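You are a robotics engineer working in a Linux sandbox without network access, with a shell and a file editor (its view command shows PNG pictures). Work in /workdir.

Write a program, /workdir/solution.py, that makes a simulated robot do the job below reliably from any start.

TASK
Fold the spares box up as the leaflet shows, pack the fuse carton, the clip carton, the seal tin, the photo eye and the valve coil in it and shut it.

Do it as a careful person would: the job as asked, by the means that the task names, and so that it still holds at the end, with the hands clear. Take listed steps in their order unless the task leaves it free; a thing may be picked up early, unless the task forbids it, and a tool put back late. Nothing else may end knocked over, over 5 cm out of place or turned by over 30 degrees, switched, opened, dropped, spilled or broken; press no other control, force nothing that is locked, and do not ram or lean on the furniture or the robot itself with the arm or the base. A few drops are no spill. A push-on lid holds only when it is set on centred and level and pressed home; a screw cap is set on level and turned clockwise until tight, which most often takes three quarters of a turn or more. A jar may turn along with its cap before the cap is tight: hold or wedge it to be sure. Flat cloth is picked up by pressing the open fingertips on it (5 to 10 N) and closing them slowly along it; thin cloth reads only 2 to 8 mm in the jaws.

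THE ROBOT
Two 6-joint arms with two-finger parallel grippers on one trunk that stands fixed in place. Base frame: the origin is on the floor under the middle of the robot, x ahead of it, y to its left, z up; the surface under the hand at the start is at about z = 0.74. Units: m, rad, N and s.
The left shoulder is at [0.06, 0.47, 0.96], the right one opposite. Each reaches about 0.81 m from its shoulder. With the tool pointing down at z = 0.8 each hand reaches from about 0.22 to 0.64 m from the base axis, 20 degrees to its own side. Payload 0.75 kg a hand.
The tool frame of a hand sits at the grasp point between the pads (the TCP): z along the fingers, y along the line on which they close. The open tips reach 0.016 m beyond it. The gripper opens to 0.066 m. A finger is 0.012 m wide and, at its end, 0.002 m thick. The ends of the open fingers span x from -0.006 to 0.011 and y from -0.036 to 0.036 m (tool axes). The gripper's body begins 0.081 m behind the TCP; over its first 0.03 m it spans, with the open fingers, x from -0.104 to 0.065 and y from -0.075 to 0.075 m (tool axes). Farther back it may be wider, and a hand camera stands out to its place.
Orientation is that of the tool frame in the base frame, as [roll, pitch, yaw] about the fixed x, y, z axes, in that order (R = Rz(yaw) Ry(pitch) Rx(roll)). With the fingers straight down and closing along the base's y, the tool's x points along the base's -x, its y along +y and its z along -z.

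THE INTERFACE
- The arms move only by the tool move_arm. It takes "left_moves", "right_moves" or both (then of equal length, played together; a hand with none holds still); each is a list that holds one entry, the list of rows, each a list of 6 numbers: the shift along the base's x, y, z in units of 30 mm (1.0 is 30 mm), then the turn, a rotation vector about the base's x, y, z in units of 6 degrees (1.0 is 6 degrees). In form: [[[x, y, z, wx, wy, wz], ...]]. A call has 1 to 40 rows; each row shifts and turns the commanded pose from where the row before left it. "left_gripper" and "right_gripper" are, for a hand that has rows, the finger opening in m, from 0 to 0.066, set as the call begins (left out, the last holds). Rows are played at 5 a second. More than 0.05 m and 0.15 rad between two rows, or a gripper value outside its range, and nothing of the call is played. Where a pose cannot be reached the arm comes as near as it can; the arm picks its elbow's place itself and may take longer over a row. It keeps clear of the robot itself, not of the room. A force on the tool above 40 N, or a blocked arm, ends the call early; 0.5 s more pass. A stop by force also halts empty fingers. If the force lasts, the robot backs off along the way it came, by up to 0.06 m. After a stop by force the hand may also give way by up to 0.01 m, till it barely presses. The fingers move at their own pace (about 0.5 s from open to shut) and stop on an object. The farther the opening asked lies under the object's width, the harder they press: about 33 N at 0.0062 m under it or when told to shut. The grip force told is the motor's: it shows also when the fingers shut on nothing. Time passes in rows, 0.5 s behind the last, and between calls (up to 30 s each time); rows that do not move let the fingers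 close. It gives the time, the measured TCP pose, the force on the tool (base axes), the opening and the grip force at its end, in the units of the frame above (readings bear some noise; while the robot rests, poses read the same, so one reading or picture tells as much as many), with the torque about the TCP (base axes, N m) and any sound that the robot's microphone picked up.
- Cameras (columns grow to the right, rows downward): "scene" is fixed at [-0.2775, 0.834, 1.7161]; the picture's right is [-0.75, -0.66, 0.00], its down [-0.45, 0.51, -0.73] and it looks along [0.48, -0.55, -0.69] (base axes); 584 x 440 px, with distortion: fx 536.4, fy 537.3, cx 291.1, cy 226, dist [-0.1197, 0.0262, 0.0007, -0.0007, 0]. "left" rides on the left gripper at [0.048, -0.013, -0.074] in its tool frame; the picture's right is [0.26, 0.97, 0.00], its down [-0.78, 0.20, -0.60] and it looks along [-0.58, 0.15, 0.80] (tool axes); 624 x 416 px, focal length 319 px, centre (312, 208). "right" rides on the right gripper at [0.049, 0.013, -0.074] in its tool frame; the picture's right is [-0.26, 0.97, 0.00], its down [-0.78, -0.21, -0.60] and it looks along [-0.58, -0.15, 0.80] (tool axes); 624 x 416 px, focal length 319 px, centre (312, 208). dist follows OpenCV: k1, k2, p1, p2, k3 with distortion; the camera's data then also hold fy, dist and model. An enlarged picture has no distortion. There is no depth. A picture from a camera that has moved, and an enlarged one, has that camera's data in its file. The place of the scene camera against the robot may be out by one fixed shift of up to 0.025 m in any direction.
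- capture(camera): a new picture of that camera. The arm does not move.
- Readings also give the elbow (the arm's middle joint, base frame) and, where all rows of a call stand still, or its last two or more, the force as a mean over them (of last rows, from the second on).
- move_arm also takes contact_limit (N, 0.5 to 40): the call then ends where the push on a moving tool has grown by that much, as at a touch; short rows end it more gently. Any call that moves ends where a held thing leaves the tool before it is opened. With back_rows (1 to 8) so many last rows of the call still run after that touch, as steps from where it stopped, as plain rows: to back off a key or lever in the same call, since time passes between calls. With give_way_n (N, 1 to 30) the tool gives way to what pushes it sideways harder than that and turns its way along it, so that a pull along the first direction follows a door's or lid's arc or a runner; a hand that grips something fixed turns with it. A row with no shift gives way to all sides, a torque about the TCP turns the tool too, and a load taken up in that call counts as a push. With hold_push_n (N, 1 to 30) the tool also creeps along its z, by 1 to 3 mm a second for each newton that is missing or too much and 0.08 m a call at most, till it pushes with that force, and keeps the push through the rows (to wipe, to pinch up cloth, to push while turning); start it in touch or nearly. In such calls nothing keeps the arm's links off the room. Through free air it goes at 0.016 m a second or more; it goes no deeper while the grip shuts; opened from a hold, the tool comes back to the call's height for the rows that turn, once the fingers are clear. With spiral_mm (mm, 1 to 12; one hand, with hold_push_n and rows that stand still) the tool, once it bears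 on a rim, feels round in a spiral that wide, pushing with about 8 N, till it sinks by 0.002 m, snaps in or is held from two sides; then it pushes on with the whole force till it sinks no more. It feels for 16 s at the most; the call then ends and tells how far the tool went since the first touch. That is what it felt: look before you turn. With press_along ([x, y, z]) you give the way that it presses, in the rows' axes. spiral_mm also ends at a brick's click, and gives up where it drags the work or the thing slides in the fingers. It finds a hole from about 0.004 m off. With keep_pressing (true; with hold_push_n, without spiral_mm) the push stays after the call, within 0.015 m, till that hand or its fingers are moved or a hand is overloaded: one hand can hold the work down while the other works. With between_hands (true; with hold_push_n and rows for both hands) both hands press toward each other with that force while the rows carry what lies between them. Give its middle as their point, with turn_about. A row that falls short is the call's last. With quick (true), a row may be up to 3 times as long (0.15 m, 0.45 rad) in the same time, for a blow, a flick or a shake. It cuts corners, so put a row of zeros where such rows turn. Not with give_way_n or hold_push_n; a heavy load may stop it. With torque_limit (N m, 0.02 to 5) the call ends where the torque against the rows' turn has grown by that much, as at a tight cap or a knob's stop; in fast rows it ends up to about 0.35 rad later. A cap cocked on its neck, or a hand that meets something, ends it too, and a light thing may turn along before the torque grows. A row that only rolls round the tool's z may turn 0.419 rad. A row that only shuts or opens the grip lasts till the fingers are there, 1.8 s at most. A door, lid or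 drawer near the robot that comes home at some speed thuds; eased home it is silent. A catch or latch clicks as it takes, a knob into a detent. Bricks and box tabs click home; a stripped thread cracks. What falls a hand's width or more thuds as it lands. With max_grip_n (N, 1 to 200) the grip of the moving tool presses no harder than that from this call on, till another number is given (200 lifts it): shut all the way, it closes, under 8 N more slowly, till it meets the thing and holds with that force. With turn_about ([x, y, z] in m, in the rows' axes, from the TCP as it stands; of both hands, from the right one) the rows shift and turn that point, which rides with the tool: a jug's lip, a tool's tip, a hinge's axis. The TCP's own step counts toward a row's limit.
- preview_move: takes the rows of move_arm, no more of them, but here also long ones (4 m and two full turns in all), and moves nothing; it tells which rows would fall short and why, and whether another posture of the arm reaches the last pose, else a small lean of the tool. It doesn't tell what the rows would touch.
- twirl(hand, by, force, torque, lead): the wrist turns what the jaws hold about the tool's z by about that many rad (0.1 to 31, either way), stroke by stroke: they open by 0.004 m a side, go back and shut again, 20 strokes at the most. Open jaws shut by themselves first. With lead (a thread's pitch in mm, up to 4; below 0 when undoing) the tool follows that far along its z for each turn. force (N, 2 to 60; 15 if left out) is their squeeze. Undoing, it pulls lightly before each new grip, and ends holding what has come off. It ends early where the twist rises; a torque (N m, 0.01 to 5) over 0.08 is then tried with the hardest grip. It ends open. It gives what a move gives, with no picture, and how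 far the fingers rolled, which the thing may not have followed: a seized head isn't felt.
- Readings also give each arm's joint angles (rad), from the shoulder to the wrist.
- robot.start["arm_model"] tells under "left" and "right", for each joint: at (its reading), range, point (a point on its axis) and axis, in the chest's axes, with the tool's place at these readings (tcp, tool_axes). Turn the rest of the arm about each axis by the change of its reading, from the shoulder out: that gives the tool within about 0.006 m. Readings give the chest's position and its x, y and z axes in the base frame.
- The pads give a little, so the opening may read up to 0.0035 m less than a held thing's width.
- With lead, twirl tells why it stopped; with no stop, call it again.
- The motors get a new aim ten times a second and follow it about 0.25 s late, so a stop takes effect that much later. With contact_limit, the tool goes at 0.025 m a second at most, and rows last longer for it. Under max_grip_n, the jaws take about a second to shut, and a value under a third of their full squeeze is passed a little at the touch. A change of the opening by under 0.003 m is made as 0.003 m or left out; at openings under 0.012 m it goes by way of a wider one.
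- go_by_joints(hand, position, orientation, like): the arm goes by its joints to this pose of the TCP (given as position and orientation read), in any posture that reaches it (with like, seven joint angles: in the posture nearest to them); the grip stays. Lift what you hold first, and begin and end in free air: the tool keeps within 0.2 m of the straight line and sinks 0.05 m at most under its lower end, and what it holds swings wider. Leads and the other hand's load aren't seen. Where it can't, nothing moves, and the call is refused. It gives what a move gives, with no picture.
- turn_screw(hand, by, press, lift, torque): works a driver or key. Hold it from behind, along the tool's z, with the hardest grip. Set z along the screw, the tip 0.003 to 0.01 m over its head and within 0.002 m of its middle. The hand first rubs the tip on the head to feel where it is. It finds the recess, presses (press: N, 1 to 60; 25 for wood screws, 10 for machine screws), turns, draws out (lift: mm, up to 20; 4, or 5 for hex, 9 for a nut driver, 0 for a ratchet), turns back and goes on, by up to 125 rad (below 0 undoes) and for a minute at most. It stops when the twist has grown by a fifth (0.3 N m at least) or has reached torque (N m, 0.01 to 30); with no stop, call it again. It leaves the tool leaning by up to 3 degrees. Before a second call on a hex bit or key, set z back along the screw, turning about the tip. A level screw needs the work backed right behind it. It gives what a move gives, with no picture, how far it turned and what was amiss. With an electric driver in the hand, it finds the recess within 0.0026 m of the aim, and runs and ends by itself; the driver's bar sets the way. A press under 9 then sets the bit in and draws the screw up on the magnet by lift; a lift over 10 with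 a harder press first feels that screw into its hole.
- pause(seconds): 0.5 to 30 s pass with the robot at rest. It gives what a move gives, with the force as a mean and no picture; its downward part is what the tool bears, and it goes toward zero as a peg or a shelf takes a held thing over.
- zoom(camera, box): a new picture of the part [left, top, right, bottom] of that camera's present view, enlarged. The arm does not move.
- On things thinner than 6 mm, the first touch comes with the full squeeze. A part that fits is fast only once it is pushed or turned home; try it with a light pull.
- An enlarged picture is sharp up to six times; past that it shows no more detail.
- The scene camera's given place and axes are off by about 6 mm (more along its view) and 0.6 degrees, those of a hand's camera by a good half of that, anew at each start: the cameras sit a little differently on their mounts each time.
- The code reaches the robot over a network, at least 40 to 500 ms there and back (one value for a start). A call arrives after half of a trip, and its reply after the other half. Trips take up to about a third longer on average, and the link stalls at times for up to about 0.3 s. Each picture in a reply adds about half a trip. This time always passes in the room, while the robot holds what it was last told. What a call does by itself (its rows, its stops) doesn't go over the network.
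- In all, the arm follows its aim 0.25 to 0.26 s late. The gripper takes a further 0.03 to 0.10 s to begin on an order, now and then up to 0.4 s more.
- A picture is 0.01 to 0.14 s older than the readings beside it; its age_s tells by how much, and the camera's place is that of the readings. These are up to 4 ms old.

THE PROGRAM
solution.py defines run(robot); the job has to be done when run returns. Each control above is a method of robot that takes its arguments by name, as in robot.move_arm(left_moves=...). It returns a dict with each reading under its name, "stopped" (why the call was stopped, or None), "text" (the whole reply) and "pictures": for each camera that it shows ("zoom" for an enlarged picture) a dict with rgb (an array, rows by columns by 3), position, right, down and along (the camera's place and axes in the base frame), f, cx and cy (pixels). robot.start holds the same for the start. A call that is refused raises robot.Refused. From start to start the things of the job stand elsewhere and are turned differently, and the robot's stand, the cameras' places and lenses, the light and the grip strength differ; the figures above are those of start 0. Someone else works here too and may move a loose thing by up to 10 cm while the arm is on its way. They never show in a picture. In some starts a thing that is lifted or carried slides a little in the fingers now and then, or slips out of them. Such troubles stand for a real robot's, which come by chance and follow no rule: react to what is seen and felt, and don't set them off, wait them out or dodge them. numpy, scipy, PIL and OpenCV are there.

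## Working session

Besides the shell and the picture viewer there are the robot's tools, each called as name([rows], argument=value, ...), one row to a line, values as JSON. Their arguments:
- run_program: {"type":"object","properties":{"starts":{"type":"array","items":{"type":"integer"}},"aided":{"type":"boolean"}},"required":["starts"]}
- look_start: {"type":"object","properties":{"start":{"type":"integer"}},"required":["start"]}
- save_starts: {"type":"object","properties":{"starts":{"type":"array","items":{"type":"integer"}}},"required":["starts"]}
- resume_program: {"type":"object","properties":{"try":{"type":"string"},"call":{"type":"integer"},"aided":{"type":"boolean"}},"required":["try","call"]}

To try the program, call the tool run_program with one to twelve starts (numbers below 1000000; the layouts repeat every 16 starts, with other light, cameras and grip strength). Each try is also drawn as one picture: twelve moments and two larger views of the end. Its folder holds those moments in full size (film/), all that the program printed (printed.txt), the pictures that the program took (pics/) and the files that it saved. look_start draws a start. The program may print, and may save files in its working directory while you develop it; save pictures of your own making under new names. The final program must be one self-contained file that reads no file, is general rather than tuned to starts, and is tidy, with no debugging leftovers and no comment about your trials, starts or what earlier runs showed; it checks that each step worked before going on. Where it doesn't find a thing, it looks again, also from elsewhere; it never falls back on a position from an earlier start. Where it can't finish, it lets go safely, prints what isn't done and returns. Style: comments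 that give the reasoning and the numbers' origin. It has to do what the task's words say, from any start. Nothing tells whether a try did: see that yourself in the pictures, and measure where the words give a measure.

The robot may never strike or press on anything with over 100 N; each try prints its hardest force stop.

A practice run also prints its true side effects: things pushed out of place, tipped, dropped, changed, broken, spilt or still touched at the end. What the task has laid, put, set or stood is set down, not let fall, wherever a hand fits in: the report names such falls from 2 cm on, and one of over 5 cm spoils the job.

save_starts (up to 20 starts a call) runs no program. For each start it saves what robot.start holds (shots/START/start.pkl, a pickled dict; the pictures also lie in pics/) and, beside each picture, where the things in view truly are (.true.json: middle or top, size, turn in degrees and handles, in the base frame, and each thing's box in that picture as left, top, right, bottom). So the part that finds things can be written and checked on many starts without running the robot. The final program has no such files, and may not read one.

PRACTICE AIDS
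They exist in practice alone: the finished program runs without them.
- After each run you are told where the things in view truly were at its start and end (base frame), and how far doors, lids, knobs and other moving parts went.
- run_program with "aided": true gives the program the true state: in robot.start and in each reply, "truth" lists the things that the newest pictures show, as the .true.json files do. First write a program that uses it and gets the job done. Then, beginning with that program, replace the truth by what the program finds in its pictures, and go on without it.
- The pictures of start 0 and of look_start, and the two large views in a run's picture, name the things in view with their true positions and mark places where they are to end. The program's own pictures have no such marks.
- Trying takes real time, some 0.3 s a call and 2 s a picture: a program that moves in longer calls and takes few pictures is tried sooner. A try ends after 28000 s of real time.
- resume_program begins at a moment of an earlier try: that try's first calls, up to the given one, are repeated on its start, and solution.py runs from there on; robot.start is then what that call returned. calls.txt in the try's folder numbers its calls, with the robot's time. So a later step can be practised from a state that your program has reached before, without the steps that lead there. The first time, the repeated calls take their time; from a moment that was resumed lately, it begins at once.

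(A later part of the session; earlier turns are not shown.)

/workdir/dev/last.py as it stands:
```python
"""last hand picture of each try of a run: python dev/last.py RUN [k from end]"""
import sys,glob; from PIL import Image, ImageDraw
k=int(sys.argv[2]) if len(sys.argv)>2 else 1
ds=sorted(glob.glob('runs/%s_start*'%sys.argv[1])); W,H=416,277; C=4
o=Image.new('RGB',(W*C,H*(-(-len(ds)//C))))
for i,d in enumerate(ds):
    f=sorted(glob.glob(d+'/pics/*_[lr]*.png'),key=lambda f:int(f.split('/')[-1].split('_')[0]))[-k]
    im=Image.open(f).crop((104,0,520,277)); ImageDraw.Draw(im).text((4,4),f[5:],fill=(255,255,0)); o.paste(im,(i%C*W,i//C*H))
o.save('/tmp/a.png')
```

run_program(starts=[99,100,101,102,103,104])

```text
start 99: the program ran to its end; ended at 1703 s after 807 calls; force stops 0; side effects: none; picture: runs/096_start99/film.png
truly, at the start (base frame, m): spares box middle [0.371, 0.032, 0.741], turned -3.0 degrees; fuse carton middle [0.254, -0.302, 0.75], turned 14.0 degrees; spares box inside top [0.371, 0.034, 0.743], turned -3.0 degrees; clip carton middle [0.547, 0.413, 0.75], turned -56.0 degrees; seal tin middle [0.543, -0.212, 0.749], turned 110.0 degrees; photo eye middle [0.42, -0.261, 0.75], turned -46.0 degrees; valve coil middle [0.414, 0.388, 0.751], turned -31.0 degrees; spares box inner wall middle [0.362, -0.135, 0.741], turned to -0.0 degrees (shut 90.0, open 0.0); spares box wall top middle [0.364, -0.106, 0.741], turned to -0.0 degrees (shut 90.0, open 0.0); spares box front wall middle [0.365, -0.076, 0.741], turned to -0.0 degrees (shut 90.0, open 0.0); spares box right front ear middle [0.488, -0.082, 0.741], turned to -0.0 degrees (shut 90.0, open 0.0); spares box left front ear middle [0.243, -0.068, 0.741],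 turned to -0.0 degrees (shut 90.0, open 0.0); spares box right side middle [0.494, 0.026, 0.741], turned to 0.0 degrees (shut 90.0, open 0.0); spares box back wall middle [0.377, 0.14, 0.741], turned to -0.0 degrees (shut 90.0, open 0.0); spares box left back ear middle [0.254, 0.146, 0.741], turned to 0.0 degrees (shut 90.0, open 0.0); spares box left side middle [0.248, 0.039, 0.741], turned to 0.0 degrees (shut 90.0, open 0.0)
truly, at the end (base frame, m): spares box wall top middle [0.376, -0.085, 0.794], turned to 94.8 degrees (shut 90.0, open 0.0); spares box front wall middle [0.376, -0.089, 0.768], turned to 89.5 degrees (shut 90.0, open 0.0); spares box inner wall middle [0.376, -0.082, 0.768], turned to 84.5 degrees (shut 90.0, open 0.0); spares box back wall middle [0.378, 0.076, 0.768], turned to 87.7 degrees (shut 90.0, open 0.0)
truly, parts that move: spares box inner wall turns from 90 (shut) to 0 (open) degrees: -0 at the start, -0 to 110.9 on the way, 84.5 at the end; spares box wall top turns from 90 (shut) to 0 (open) degrees: -0 at the start, -0 to 97.9 on the way, 94.8 at the end; spares box front wall turns from 90 (shut) to 0 (open) degrees: -0 at the start, -0.1 to 90.7 on the way, 89.5 at the end; spares box right front ear turns from 90 (shut) to 0 (open) degrees: -0 at the start, -35.2 to 155.8 on the way, 89.6 at the end; spares box left front ear turns from 90 (shut) to 0 (open) degrees: -0 at the start, -48.1 to 151.5 on the way, 89.6 at the end; spares box right side turns from 90 (shut) to 0 (open) degrees: 0 at the start, 0 to 148.6 on the way, 89.8 at the end; spares box back wall turns from 90 (shut) to 0 (open) degrees: -0 at the start, -1.3 to 90.5 on the way, 87.7 at the end; spares box left back ear turns from 90 (shut) to 0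 (open) degrees: 0 at the start, -48.1 to 151.2 on the way, 89.6 at the end

start 100: the program ran to its end; ended at 1700 s after 841 calls; force stops 0; side effects: none; picture: runs/096_start100/film.png
truly, at the start (base frame, m): spares box middle [0.411, 0.049, 0.741], turned -155.0 degrees; fuse carton middle [0.3, -0.329, 0.75], turned -172.0 degrees; spares box inside top [0.412, 0.048, 0.743], turned -155.0 degrees; clip carton middle [0.599, 0.202, 0.75], turned -163.0 degrees; seal tin middle [0.333, -0.481, 0.749], turned 68.0 degrees; photo eye middle [0.373, -0.324, 0.75], turned 76.0 degrees; valve coil middle [0.391, 0.302, 0.751], turned -29.0 degrees; spares box front wall middle [0.366, 0.148, 0.741], turned to -0.0 degrees (shut 90.0, open 0.0); spares box wall top middle [0.353, 0.175, 0.741], turned to -0.0 degrees (shut 90.0, open 0.0); spares box inner wall middle [0.341, 0.201, 0.741], turned to -0.0 degrees (shut 90.0, open 0.0); spares box left front ear middle [0.478, 0.199, 0.741], turned to -0.0 degrees (shut 90.0, open 0.0); spares box left side middle [0.523, 0.101, 0.741], turned to 0.0 degrees (shut 90.0, open 0.0); spares box lid flap middle [0.541, -0.232, 0.741], turned to 0.0 degrees (shut 90.0, open 0.0); spares box right front ear middle [0.254, 0.095, 0.741], turned to -0.0 degrees (shut 90.0, open 0.0); spares box right side middle [0.299, -0.002, 0.741], turned to 0.0 degrees (shut 90.0, open 0.0); spares box right lid wing middle [0.399, -0.193, 0.741], turned to 0.0 degrees (shut 90.0, open 0.0)
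truly, at the end (base frame, m): spares box middle [0.375, 0.002, 0.741], turned -179.0 degrees; fuse carton middle [0.378, -0.032, 0.753], turned 90.0 degrees; spares box inside top [0.375, 0.0, 0.743], turned -179.0 degrees; clip carton middle [0.406, 0.03, 0.753], turned 91.0 degrees; seal tin middle [0.343, 0.028, 0.752], turned 108.0 degrees; photo eye middle [0.424, -0.041, 0.753], turned -90.0 degrees; valve coil middle [0.327, -0.034, 0.754], turned 91.0 degrees; spares box wall top middle [0.374, 0.08, 0.794], turned to 91.4 degrees (shut 90.0, open 0.0); spares box front wall middle [0.374, 0.083, 0.768], turned to 89.5 degrees (shut 90.0, open 0.0); spares box right back ear middle [0.308, -0.078, 0.768], turned to 89.5 degrees (shut 90.0, open 0.0); spares box back wall middle [0.376, -0.081, 0.768], turned to 87.7 degrees (shut 90.0, open 0.0); spares box inner wall middle [0.374, 0.076, 0.768], turned to 87.9 degrees (shut 90.0, open 0.0); spares box lid flap middle [0.374, 0.072, 0.77], turned to 86.5 degrees (shut 90.0, open 0.0); spares box left back ear middle [0.443, -0.076, 0.768], turned to 89.5 degrees (shut 90.0, open 0.0)
truly, parts that move: spares box front wall turns from 90 (shut) to 0 (open) degrees: -0 at the start, -0.1 to 90.7 on the way, 89.5 at the end; spares box wall top turns from 90 (shut) to 0 (open) degrees: -0 at the start, -0 to 97.8 on the way, 91.4 at the end; spares box inner wall turns from 90 (shut) to 0 (open) degrees: -0 at the start, -0.1 to 110.3 on the way, 87.9 at the end; spares box left front ear turns from 90 (shut) to 0 (open) degrees: -0 at the start, -50.2 to 151.1 on the way, 89.6 at the end; spares box left side turns from 90 (shut) to 0 (open) degrees: 0 at the start, 0 to 152.6 on the way, 89.4 at the end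; spares box lid flap turns from 90 (shut) to 0 (open) degrees: 0 at the start, 0 to 125.1 on the way, 86.5 at the end; spares box right front ear turns from 90 (shut) to 0 (open) degrees: -0 at the start, -45.5 to 152.5 on the way, 89.6 at the end; spares box right side turns from 90 (shut) to 0 (open) degrees: 0 at the start, 0 to 151.1 on the way, 89.4 at the end

start 101: the program ran to its end; ended at 1558 s after 840 calls; force stops 0; side effects: none; picture: runs/096_start101/film.png
truly, at the start (base frame, m): spares box middle [0.407, 0.008, 0.741], turned -8.0 degrees; fuse carton middle [0.41, -0.337, 0.75], turned -142.0 degrees; spares box inside top [0.407, 0.01, 0.743], turned -8.0 degrees; clip carton middle [0.362, 0.38, 0.75], turned 63.0 degrees; seal tin middle [0.274, -0.244, 0.749], turned 174.0 degrees; photo eye middle [0.494, -0.239, 0.75], turned 113.0 degrees; valve coil middle [0.474, 0.422, 0.751], turned 74.0 degrees; spares box inner wall middle [0.384, -0.158, 0.741], turned to -0.0 degrees (shut 90.0, open 0.0); spares box wall top middle [0.388, -0.129, 0.741], turned to -0.0 degrees (shut 90.0, open 0.0); spares box front wall middle [0.392, -0.099, 0.741], turned to -0.0 degrees (shut 90.0, open 0.0); spares box left front ear middle [0.271, -0.082, 0.741], turned to -0.0 degrees (shut 90.0, open 0.0); spares box right front ear middle [0.514, -0.115, 0.741], turned to -0.0 degrees (shut 90.0, open 0.0); spares box left back ear middle [0.3, 0.131, 0.741], turned to 0.0 degrees (shut 90.0, open 0.0); spares box left side middle [0.285, 0.024, 0.741], turned to 0.0 degrees (shut 90.0, open 0.0); spares box left lid wing middle [0.324, 0.236, 0.741], turned to 0.0 degrees (shut 90.0, open 0.0); spares box right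 side middle [0.529, -0.009, 0.741], turned to 0.0 degrees (shut 90.0, open 0.0)
truly, at the end (base frame, m): spares box middle [0.374, 0.002, 0.741], turned 0.0 degrees; spares box wall top middle [0.374, -0.076, 0.794], turned to 94.8 degrees (shut 90.0, open 0.0); spares box back wall middle [0.374, 0.085, 0.768], turned to 87.7 degrees (shut 90.0, open 0.0); spares box front wall middle [0.374, -0.08, 0.768], turned to 89.5 degrees (shut 90.0, open 0.0); spares box inner wall middle [0.374, -0.072, 0.768], turned to 84.4 degrees (shut 90.0, open 0.0)
truly, parts that move: spares box inner wall turns from 90 (shut) to 0 (open) degrees: -0 at the start, -0.2 to 111.2 on the way, 84.4 at the end; spares box wall top turns from 90 (shut) to 0 (open) degrees: -0 at the start, -0.3 to 98.3 on the way, 94.8 at the end; spares box front wall turns from 90 (shut) to 0 (open) degrees: -0 at the start, -0.1 to 90.7 on the way, 89.5 at the end; spares box left front ear turns from 90 (shut) to 0 (open) degrees: -0 at the start, -47.9 to 152 on the way, 89.6 at the end; spares box right front ear turns from 90 (shut) to 0 (open) degrees: -0 at the start, -35.9 to 151.9 on the way, 89.6 at the end; spares box left back ear turns from 90 (shut) to 0 (open) degrees: 0 at the start, -47.8 to 151.7 on the way, 89.6 at the end; spares box left side turns from 90 (shut) to 0 (open) degrees: 0 at the start, 0 to 151.8 on the way, 89.8 at the end; spares box left lid wing turns from 90 (shut) to 0 (open) degrees: 0 at the start, 0 to 160.2 on the way, 90.8 at the end

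start 102: the program ran to its end; ended at 1826 s after 958 calls; force stops 0; side effects: none; picture: runs/096_start102/film.png
truly, at the start (base frame, m): spares box middle [0.365, -0.115, 0.741], turned 5.0 degrees; fuse carton middle [0.4, -0.461, 0.75], turned -78.0 degrees; spares box inside top [0.365, -0.114, 0.743], turned 5.0 degrees; clip carton middle [0.567, 0.248, 0.75], turned -36.0 degrees; seal tin middle [0.503, -0.483, 0.749], turned -149.0 degrees; photo eye middle [0.551, -0.218, 0.75], turned -134.0 degrees; valve coil middle [0.404, 0.331, 0.751], turned 119.0 degrees; spares box inner wall middle [0.381, -0.282, 0.741], turned to -0.0 degrees (shut 90.0, open 0.0); spares box wall top middle [0.379, -0.253, 0.741], turned to -0.0 degrees (shut 90.0, open 0.0); spares box front wall middle [0.376, -0.223, 0.741], turned to -0.0 degrees (shut 90.0, open 0.0); spares box left lid wing middle [0.233, 0.088, 0.741], turned to 0.0 degrees (shut 90.0, open 0.0); spares box left back ear middle [0.233, -0.02, 0.741], turned to 0.0 degrees (shut 90.0, open 0.0); spares box lid middle [0.346, 0.095, 0.741], turned to 0.0 degrees (shut 90.0, open 0.0); spares box back wall middle [0.355, -0.008, 0.741], turned to -0.0 degrees (shut 90.0, open 0.0); spares box left front ear middle [0.253, -0.234, 0.741], turned to -0.0 degrees (shut 90.0, open 0.0); spares box right front ear middle [0.498, -0.211, 0.741], turned to -0.0 degrees (shut 90.0, open 0.0)
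truly, at the end (base frame, m): spares box middle [0.37, -0.002, 0.741], turned -1.0 degrees; spares box wall top middle [0.369, -0.081, 0.795], turned to 90.5 degrees (shut 90.0, open 0.0); spares box back wall middle [0.372, 0.081, 0.768], turned to 87.7 degrees (shut 90.0, open 0.0); spares box inner wall middle [0.369, -0.077, 0.768], turned to 88.7 degrees (shut 90.0, open 0.0)
truly, parts that move: spares box inner wall turns from 90 (shut) to 0 (open) degrees: -0 at the start, -0.1 to 110.9 on the way, 88.7 at the end; spares box wall top turns from 90 (shut) to 0 (open) degrees: -0 at the start, -0.2 to 98.2 on the way, 90.5 at the end; spares box front wall turns from 90 (shut) to 0 (open) degrees: -0 at the start, -0.1 to 90.6 on the way, 89.5 at the end; spares box left lid wing turns from 90 (shut) to 0 (open) degrees: 0 at the start, 0 to 161 on the way, 89.7 at the end; spares box left back ear turns from 90 (shut) to 0 (open) degrees: 0 at the start, -44.6 to 152.3 on the way, 89.7 at the end; spares box lid turns from 90 (shut) to 0 (open) degrees: 0 at the start, -0.8 to 93.7 on the way, 93.7 at the end; spares box back wall turns from 90 (shut) to 0 (open) degrees: -0 at the start, -0.6 to 90.5 on the way, 87.7 at the end; spares box left front ear turns from 90 (shut) to 0 (open) degrees: -0 at the start, -44.6 to 151.6 on the way, 89.6 at the end

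start 103: the program ran to its end; ended at 1679 s after 912 calls; force stops 0; side effects: none; picture: runs/096_start103/film.png
truly, at the start (base frame, m): spares box middle [0.433, -0.065, 0.741], turned 9.0 degrees; fuse carton middle [0.679, -0.224, 0.75], turned 23.0 degrees; spares box inside top [0.432, -0.063, 0.743], turned 9.0 degrees; clip carton middle [0.382, 0.374, 0.75], turned -86.0 degrees; seal tin middle [0.428, -0.314, 0.749], turned -85.0 degrees; photo eye middle [0.288, -0.346, 0.75], turned -147.0 degrees; valve coil middle [0.285, 0.306, 0.751], turned 171.0 degrees; spares box left front ear middle [0.328, -0.19, 0.741], turned to -0.0 degrees (shut 90.0, open 0.0); spares box left side middle [0.311, -0.084, 0.741], turned to 0.0 degrees (shut 90.0, open 0.0); spares box front wall middle [0.45, -0.172, 0.741], turned to -0.0 degrees (shut 90.0, open 0.0); spares box wall top middle [0.455, -0.201, 0.741], turned to -0.0 degrees (shut 90.0, open 0.0); spares box inner wall middle [0.459, -0.23, 0.741], turned to -0.0 degrees (shut 90.0, open 0.0); spares box left back ear middle [0.294, 0.022, 0.741], turned to 0.0 degrees (shut 90.0, open 0.0); spares box left lid wing middle [0.287, 0.129, 0.741], turned to 0.0 degrees (shut 90.0, open 0.0); spares box back wall middle [0.415, 0.042, 0.741], turned to -0.0 degrees (shut 90.0, open 0.0); spares box lid middle [0.399, 0.144, 0.741], turned to 0.0 degrees (shut 90.0, open 0.0)
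truly, at the end (base frame, m): spares box middle [0.377, -0.002, 0.741], turned -2.0 degrees; spares box wall top middle [0.375, -0.081, 0.795], turned to 79.8 degrees (shut 90.0, open 0.0); spares box front wall middle [0.375, -0.084, 0.768], turned to 89.6 degrees (shut 90.0, open 0.0); spares box inner wall middle [0.375, -0.077, 0.77], turned to 99.3 degrees (shut 90.0, open 0.0); spares box back wall middle [0.38, 0.08, 0.768], turned to 87.7 degrees (shut 90.0, open 0.0)
truly, parts that move: spares box left front ear turns from 90 (shut) to 0 (open) degrees: -0 at the start, -27.9 to 151.4 on the way, 89.6 at the end; spares box left side turns from 90 (shut) to 0 (open) degrees: 0 at the start, 0 to 146.9 on the way, 89.4 at the end; spares box front wall turns from 90 (shut) to 0 (open) degrees: -0 at the start, -0.1 to 90.5 on the way, 89.6 at the end; spares box wall top turns from 90 (shut) to 0 (open) degrees: -0 at the start, -0.4 to 97.8 on the way, 79.8 at the end; spares box inner wall turns from 90 (shut) to 0 (open) degrees: -0 at the start, -0.1 to 111.1 on the way, 99.3 at the end; spares box left back ear turns from 90 (shut) to 0 (open) degrees: 0 at the start, -27.9 to 150.8 on the way, 89.5 at the end; spares box left lid wing turns from 90 (shut) to 0 (open) degrees: 0 at the start, 0 to 155.4 on the way, 89.1 at the end; spares box back wall turns from 90 (shut) to 0 (open) degrees: -0 at the start, -1.1 to 90.5 on the way, 87.7 at the end

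start 104: the program ran to its end; ended at 1689 s after 868 calls; force stops 0; side effects: none; picture: runs/096_start104/film.png
truly, at the start (base frame, m): spares box middle [0.398, -0.128, 0.741], turned 33.0 degrees; fuse carton middle [0.519, -0.382, 0.75], turned -179.0 degrees; spares box inside top [0.397, -0.127, 0.743], turned 33.0 degrees; clip carton middle [0.431, 0.3, 0.75], turned -23.0 degrees; seal tin middle [0.404, -0.389, 0.749], turned 163.0 degrees; photo eye middle [0.282, -0.557, 0.75], turned -131.0 degrees; valve coil middle [0.247, 0.211, 0.751], turned 90.0 degrees; spares box back wall middle [0.34, -0.037, 0.741], turned to -0.0 degrees (shut 90.0, open 0.0); spares box lid middle [0.284, 0.05, 0.741], turned to 0.0 degrees (shut 90.0, open 0.0); spares box left back ear middle [0.237, -0.104, 0.741], turned to 0.0 degrees (shut 90.0, open 0.0); spares box left lid wing middle [0.188, -0.008, 0.741], turned to 0.0 degrees (shut 90.0, open 0.0); spares box left front ear middle [0.353, -0.285, 0.741], turned to -0.0 degrees (shut 90.0, open 0.0); spares box inner wall middle [0.489, -0.269, 0.741], turned to -0.0 degrees (shut 90.0, open 0.0); spares box wall top middle [0.473, -0.244, 0.741], turned to -0.0 degrees (shut 90.0, open 0.0); spares box left side middle [0.295, -0.195, 0.741], turned to 0.0 degrees (shut 90.0, open 0.0); spares box right lid wing middle [0.377, 0.113, 0.741], turned to 0.0 degrees (shut 90.0, open 0.0)
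truly, at the end (base frame, m): spares box middle [0.373, -0.002, 0.741], turned 1.0 degrees; spares box wall top middle [0.374, -0.08, 0.795], turned to 80.0 degrees (shut 90.0, open 0.0); spares box front wall middle [0.374, -0.083, 0.768], turned to 89.6 degrees (shut 90.0, open 0.0); spares box inner wall middle [0.374, -0.076, 0.77], turned to 99.1 degrees (shut 90.0, open 0.0); spares box lid flap middle [0.374, -0.072, 0.773], turned to 87.5 degrees (shut 90.0, open 0.0); spares box back wall middle [0.372, 0.081, 0.768], turned to 87.6 degrees (shut 90.0, open 0.0)
truly, parts that move: spares box back wall turns from 90 (shut) to 0 (open) degrees: -0 at the start, -1 to 90.5 on the way, 87.6 at the end; spares box lid turns from 90 (shut) to 0 (open) degrees: 0 at the start, -0.8 to 92.2 on the way, 92.2 at the end; spares box left back ear turns from 90 (shut) to 0 (open) degrees: 0 at the start, -37.7 to 152.1 on the way, 89.5 at the end; spares box left lid wing turns from 90 (shut) to 0 (open) degrees: 0 at the start, 0 to 155.2 on the way, 90.3 at the end; spares box left front ear turns from 90 (shut) to 0 (open) degrees: -0 at the start, -37.7 to 152.5 on the way, 89.6 at the end; spares box inner wall turns from 90 (shut) to 0 (open) degrees: -0 at the start, -0.1 to 111.5 on the way, 99.1 at the end; spares box wall top turns from 90 (shut) to 0 (open) degrees: -0 at the start, -0 to 98 on the way, 80 at the end; spares box left side turns from 90 (shut) to 0 (open) degrees: 0 at the start, 0 to 149.1 on the way, 89.4 at the end
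```

```bash
cd /workdir && for d in runs/096_start*; do echo "== $d"; ls $d | tr '\n' ' '; echo; cat $d/printed.txt | head; done; python dev/last.py 096 1 && cp /tmp/a.png /tmp/shut96.png && python dev/last.py 096 4 && cp /tmp/a.png /tmp/packed96.png
```

```text
== runs/096_start100
calls.txt film film.png pics printed.txt solution.py 
== runs/096_start101
calls.txt film film.png pics printed.txt solution.py 
== runs/096_start102
calls.txt film film.png pics printed.txt solution.py 
== runs/096_start103
calls.txt film film.png pics printed.txt solution.py 
== runs/096_start104
calls.txt film film.png pics printed.txt solution.py 
== runs/096_start99
calls.txt film film.png pics printed.txt solution.py 
```

View /tmp/packed96.png

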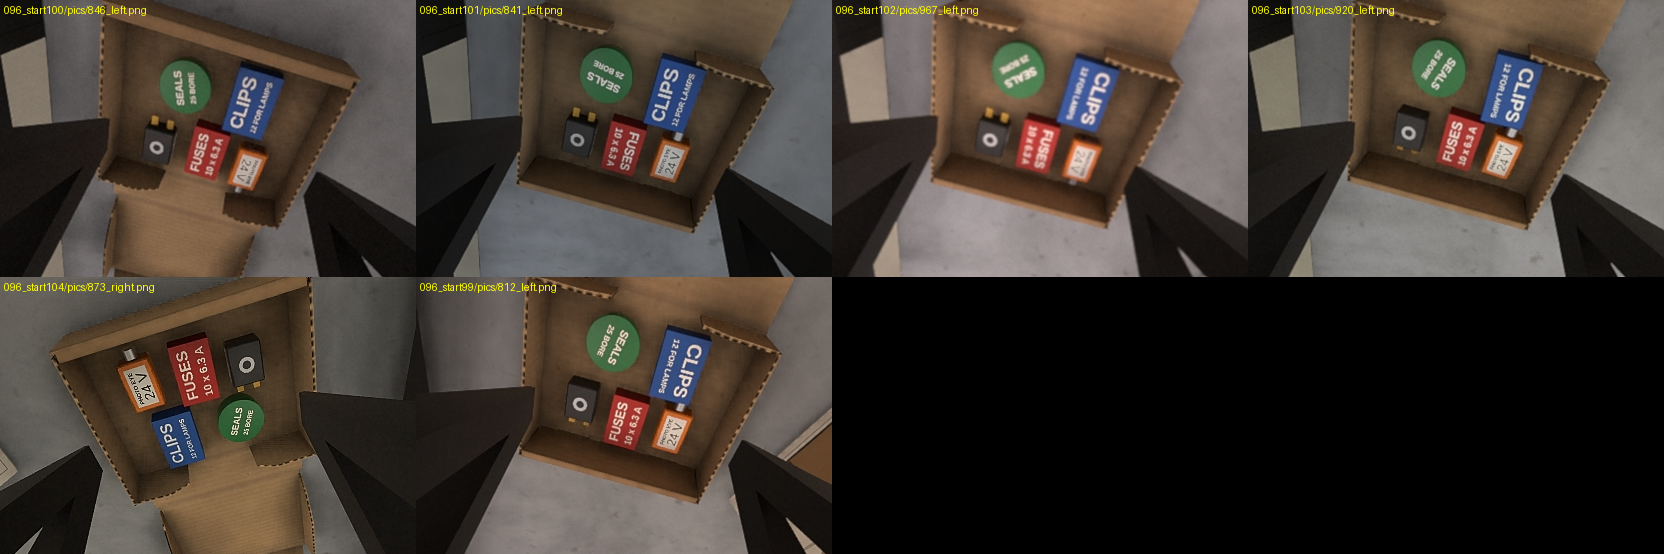

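View /tmp/shut96.png

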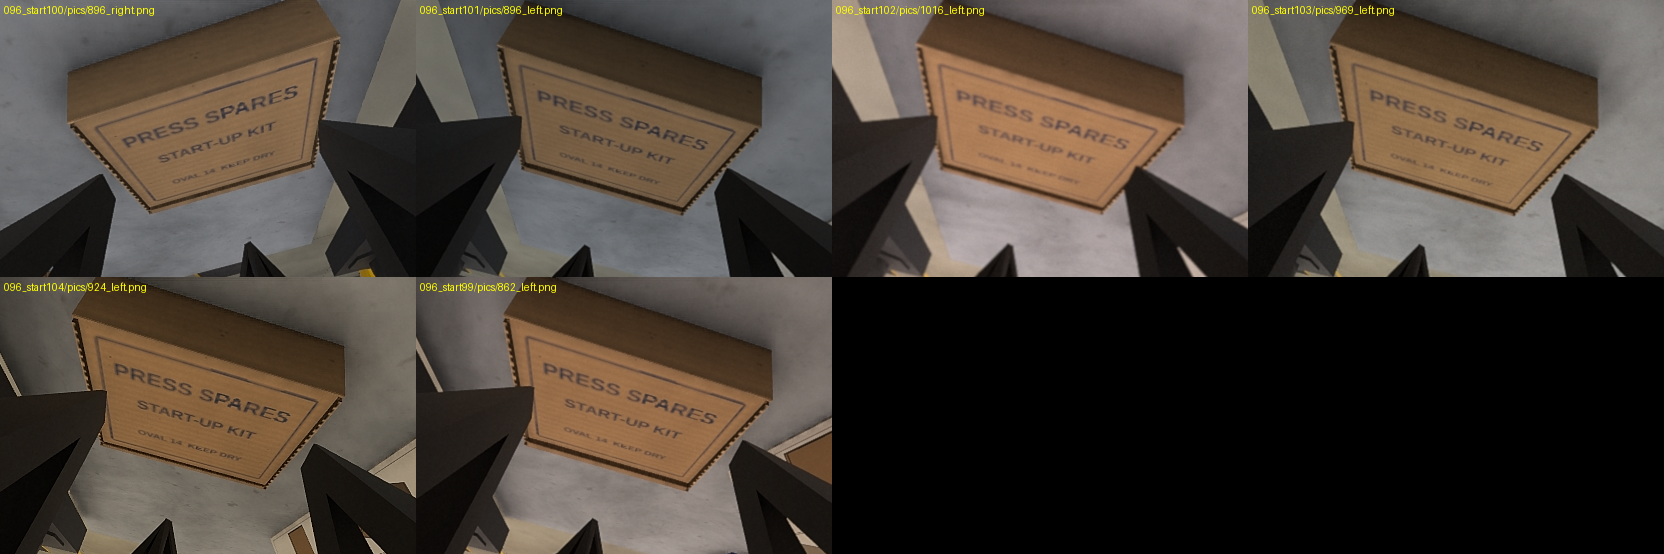

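```bash
cd /workdir && head -5 runs/096_start103/calls.txt | cut -c1-250; for d in runs/096_start* runs/095_start*; do echo "$d $(grep -ci click $d/calls.txt)"; done; grep -n -i "click" solution.py
```

```text
1 2.6 s move_arm
2 3.6 s pause
3 3.7 s capture
4 6.7 s move_arm
5 7.8 s pause
runs/096_start100 0
runs/096_start101 0
runs/096_start102 0
runs/096_start103 0
runs/096_start104 0
runs/096_start99 0
runs/095_start89 0
runs/095_start90 0
runs/095_start91 0
runs/095_start92 0
runs/095_start93 0
runs/095_start94 0
runs/095_start95 0
runs/095_start96 0
runs/095_start97 0
runs/095_start98 0
408:        self.clicks = 0
413:        self.clicks += str(reply.get('heard', '')).count('click')
1703:    """Shut the fingers on both walls and push the tabs down. Tells whether they clicked.
1708:    clicks = bench.clicks
1721:        if bench.clicks < clicks + 2:
1724:    return bench.clicks > clicks
1779:            clicked = roll_front(bench, arm)
1780:            bench.see(FRONT, -80, front_angles(90, 180) if clicked else front_angles(55, 105))
```

```bash
cd /workdir && awk '/def lock_tabs/,/def fold_wing/' solution.py | head -130; echo ......; awk '/def press_home/,/^def run/' solution.py | head -150
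```

```text
def lock_tabs(bench, arm):
    """Shut the fingers on both walls and push the tabs down. Tells whether they clicked.

    The tabs drag over the base, so the inner wall has to rise by their length before it can
    drop into the slots. Rocking the hand shifts it against the front wall either way.
    """
    clicks = bench.clicks

    def rocked(T, angle):
        return turn_about(apply(T, TIP), np.radians(angle) * bench.box.hand * bench.box.along(X)) @ T

    for _ in range(6):
        nearly = arm.width < 12.5  # two walls and an ear between them are 10 mm thick
        bench.go(arm, shifted(rocked(arm.tool(), 3), bench.box.along((0, -1, 1))), width=0, learn=False)
        if nearly:
            break
    bench.squeeze(arm, 0, 16)
    top = arm.aimed()
    for depth in (3, 6, 9, 12):
        if bench.clicks < clicks + 2:
            bench.go(arm, lifted(rocked(top, -depth), -depth), learn=False, max_grip_n=16)
    bench.relax(arm)
    return bench.clicks > clicks


def roll_front(bench, arm):
    """Stand the front wall against the ears, roll the inner wall over them and lock it."""
    box = bench.box
    front, roll = front_state(box)

    def roll_through(stages):
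        for angle, stand, *_ in stages:
            T, width = roll_pose(box, arm, stand, angle)
            bench.go(arm, T, 6, width, push={arm: np.zeros(3)}, max_grip_n=200)

    def arc(start, end):
        bench.play({arm: arm.follow([roll_pose(box, arm, *state)[0] for state in np.linspace(start, end, 8)])})

    bench.travel(arm, *roll_pose(box, arm, front - 12, roll - 8))
    bench.settle(arm, 2)
    arc((front - 12, roll - 8), (82, roll))
    for _ in range(5):
        roll_through(ROLL_STAGES[ROLL_STAGES[:, 0] > roll + 5])
        if lock_tabs(bench, arm):
            bench.squeeze(arm, 30, 200)
            return True
        # A try that fell short has still worked the inner crease, which eases the next one.
        roll = 135
        roll_through(ROLL_STAGES[ROLL_STAGES[:, 0] >= roll][-2::-1])
        if not bench.other(arm).load.any():  # no longer pinned, the box may have moved
            break
    # The sprung wall would hook a finger that left upward, so the hand goes back as it came.
    roll_through(ROLL_STAGES[(ROLL_STAGES[:, 0] < roll) & (ROLL_STAGES[:, 0] >= 90)][::-1])
    arc((84, 90), (40, 90))
    return False


def fold_front(bench):
    arm, pinches = bench.arm_at(FRONT), count()

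    def hands(box):
        return ([push_pose(box, arm, 90, 110, 22), pinch_pose(box, arm, INNER_WALL, vec(0, -129, CARD), 42, OPEN)]
                + [roll_pose(box, arm, 90, roll)[0] for roll in (75, 105, 150)])

    def step(_):
        bench.set_up('front wall', FRONT, -110, 370, -20, list(product((-15, 0, 15), (20, 35, 50))), hands)
        front, roll = front_state(bench.box)
        if on_inner_wall(front, roll, EDGE_Y - INNER_Y, 0.5)[2] < LIFTED:
            pinch(bench, arm, INNER_WALL, 45, next(pinches))
            bench.see(FRONT, -130, front_angles(1, 8))
        elif front < 35:
            raise_front(bench, arm)
            bench.see(FRONT, -110, front_angles(52, roll))
        elif roll < 58:
            crease_wall_top(bench, arm)
            bench.see(FRONT, -110, front_angles(52, 75))
        else:
            clicked = roll_front(bench, arm)
            bench.see(FRONT, -80, front_angles(90, 180) if clicked else front_angles(55, 105))

    def locked():  # nothing but its tabs would keep the inner wall rolled this far
        front, roll = front_state(bench.box)
        return front > 80 and roll > 160

    bench.until(locked, step, 14, bench.recheck(FRONT, -100, *FRONT_CREASES))


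# ----------------------------------------------------------------------------------- packing

GRIP_FORCE = 12.0  # holds several times a part's weight and spares the light cartons
GRIP_HEIGHT = 8.0  # fingertips just under a part's middle
INSIDE = vec(0, 5.5, CARD)  # middle of the floor that the doubled front wall and the flap leave free

# The tool's pose in the part's frame, the part's width there, and the least that the fingers may read.
Grip = namedtuple('Grip', 'pose width least')
Move = namedtuple('Move', 'arm grip goal')


def part_points(lie):
    ends = corners(lie.size)[::3 if is_round(lie.size) else 1]
    return apply(lie.pose, np.linspace(ends[:, None], ends[None], 7).reshape(-1, 3))


def obstacles_to(bench, part):
    card = bench.box.cloud()
    return np.vstack([card[card[:, 2] > 5]] + [part_points(lie) for p, lie in bench.lies.items() if p != part])


def room_around(bench, part):
    """From the part's middle to the nearest other thing."""
    return length(obstacles_to(bench, part) - middle_of(bench.lies[part])).min(initial=np.inf)


def note_parts(bench, view):
    """Note where the view shows parts, and return those. One view would misjudge a propped part."""
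    seen = {part: lie for part in PARTS
            if not (part in bench.lies and bench.lies[part].propped) and (lie := measure_part(view, part))}
    bench.lies.update(seen)
    return seen


def look_about(bench, target, distance):
    arm = bench.arm_near(target)
    bench.withdraw(bench.other(arm))
    return bench.views(arm, target, unit(X + 0.6 * unit((target - arm.shoulder) * (1, 1, 0))), distance)


def look_for(bench, part, spot, sides):
    """Look at the spot from so many sides, and from all if the part shows near something that it may lean on."""
    views = []
......
def press_home(bench):
    """The back wall gives a little once it is let go, and lifts the lid. Friction keeps it where it is pressed."""
    arm, presses = bench.arm_at(FRONT), 0

    def step(_):
        nonlocal presses
        shut_lid(bench)
        T = pressing_pose(arm, bench.box.point((0, -50, 53 - presses)), 10)  # level, its top is at 56
        bench.travel(arm, lifted(T, 12 + max(0, lid_gap(bench.box))), 0)
        bench.go(arm, T, 4, within=1.5)
        bench.pause(HOLD)
        bench.withdraw(arm)
        see_lid(bench)
        presses += 1

    # The walls' rims blend with the lid's, so that a level lid reads up to 8 mm ajar.
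    bench.until(lambda: presses and is_tucked(bench.box) and lid_gap(bench.box) < 11, step, 4, lambda: see_lid(bench))


# ----------------------------------------------------------------------------------- the job

STEPS = [('find the blank', Bench.calibrate),
         ('clear the work area', clear_work_area),
         *[(f'fold up the {side(u)}', fold_side, u) for u in (FAR, NEAR)],
         *[(f'turn in the {ear(u, v)}', fold_ear, u, v) for v in (BACK, FRONT) for u in (NEAR, FAR)],
         ('raise and lock the front wall', fold_front),
         *[(f'crease the {wing(u)}', fold_wing, u) for u in (NEAR, FAR)],
         ('crease the flap', fold_flap),
         ('set the box square', place_box),
         *[(f'pack the {part.name}', pack, part) for part in PARTS],
         ('shut the lid', shut_lid),
         ('press it home', press_home)]


def run(robot):
```

```bash
cd /workdir && grep -n -i "wall top\|wall's top\|WALL_TOP" solution.py | head -30; n=$(grep -n "^# -* .*lid" solution.py | head -1 | cut -d: -f1); echo $n; sed -n "${n},2290p" solution.py
```

```text
544:        'wall top': ('front wall', (0, -TOP_Y), -X, whole((94.2, -INNER_Y), (94.2, -TOP_Y))),
545:        'inner wall': ('wall top', (0, -INNER_Y), -X, whole((91.3, -EDGE_Y), (94.2, -INNER_Y))),
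567:STOPPED = ('front wall', 'wall top', 'back wall', 'lid')  # other panels keep these from going past square
631:    """A point on the inner wall's outside; the wall top takes that share of the whole roll."""
1609:INNER_WALL = Flat(vec(0, 55 - EDGE_Y, 0), -Y, -X, 55, -X)  # bends at both creases of the wall top
1610:FRONT_CREASES = ('front wall', 'wall top', 'inner wall')
1689:def crease_wall_top(bench, arm):
1693:    give. Ears stand up to 3 mm too high and the wall top would shove them in, so the front wall
1776:            crease_wall_top(bench, arm)
2168:def wall_top_pose(box):
2254:            bench.press(front, wall_top_pose(bench.box), 16)
sed: -e expression #1, char 1: unknown command: ','
```

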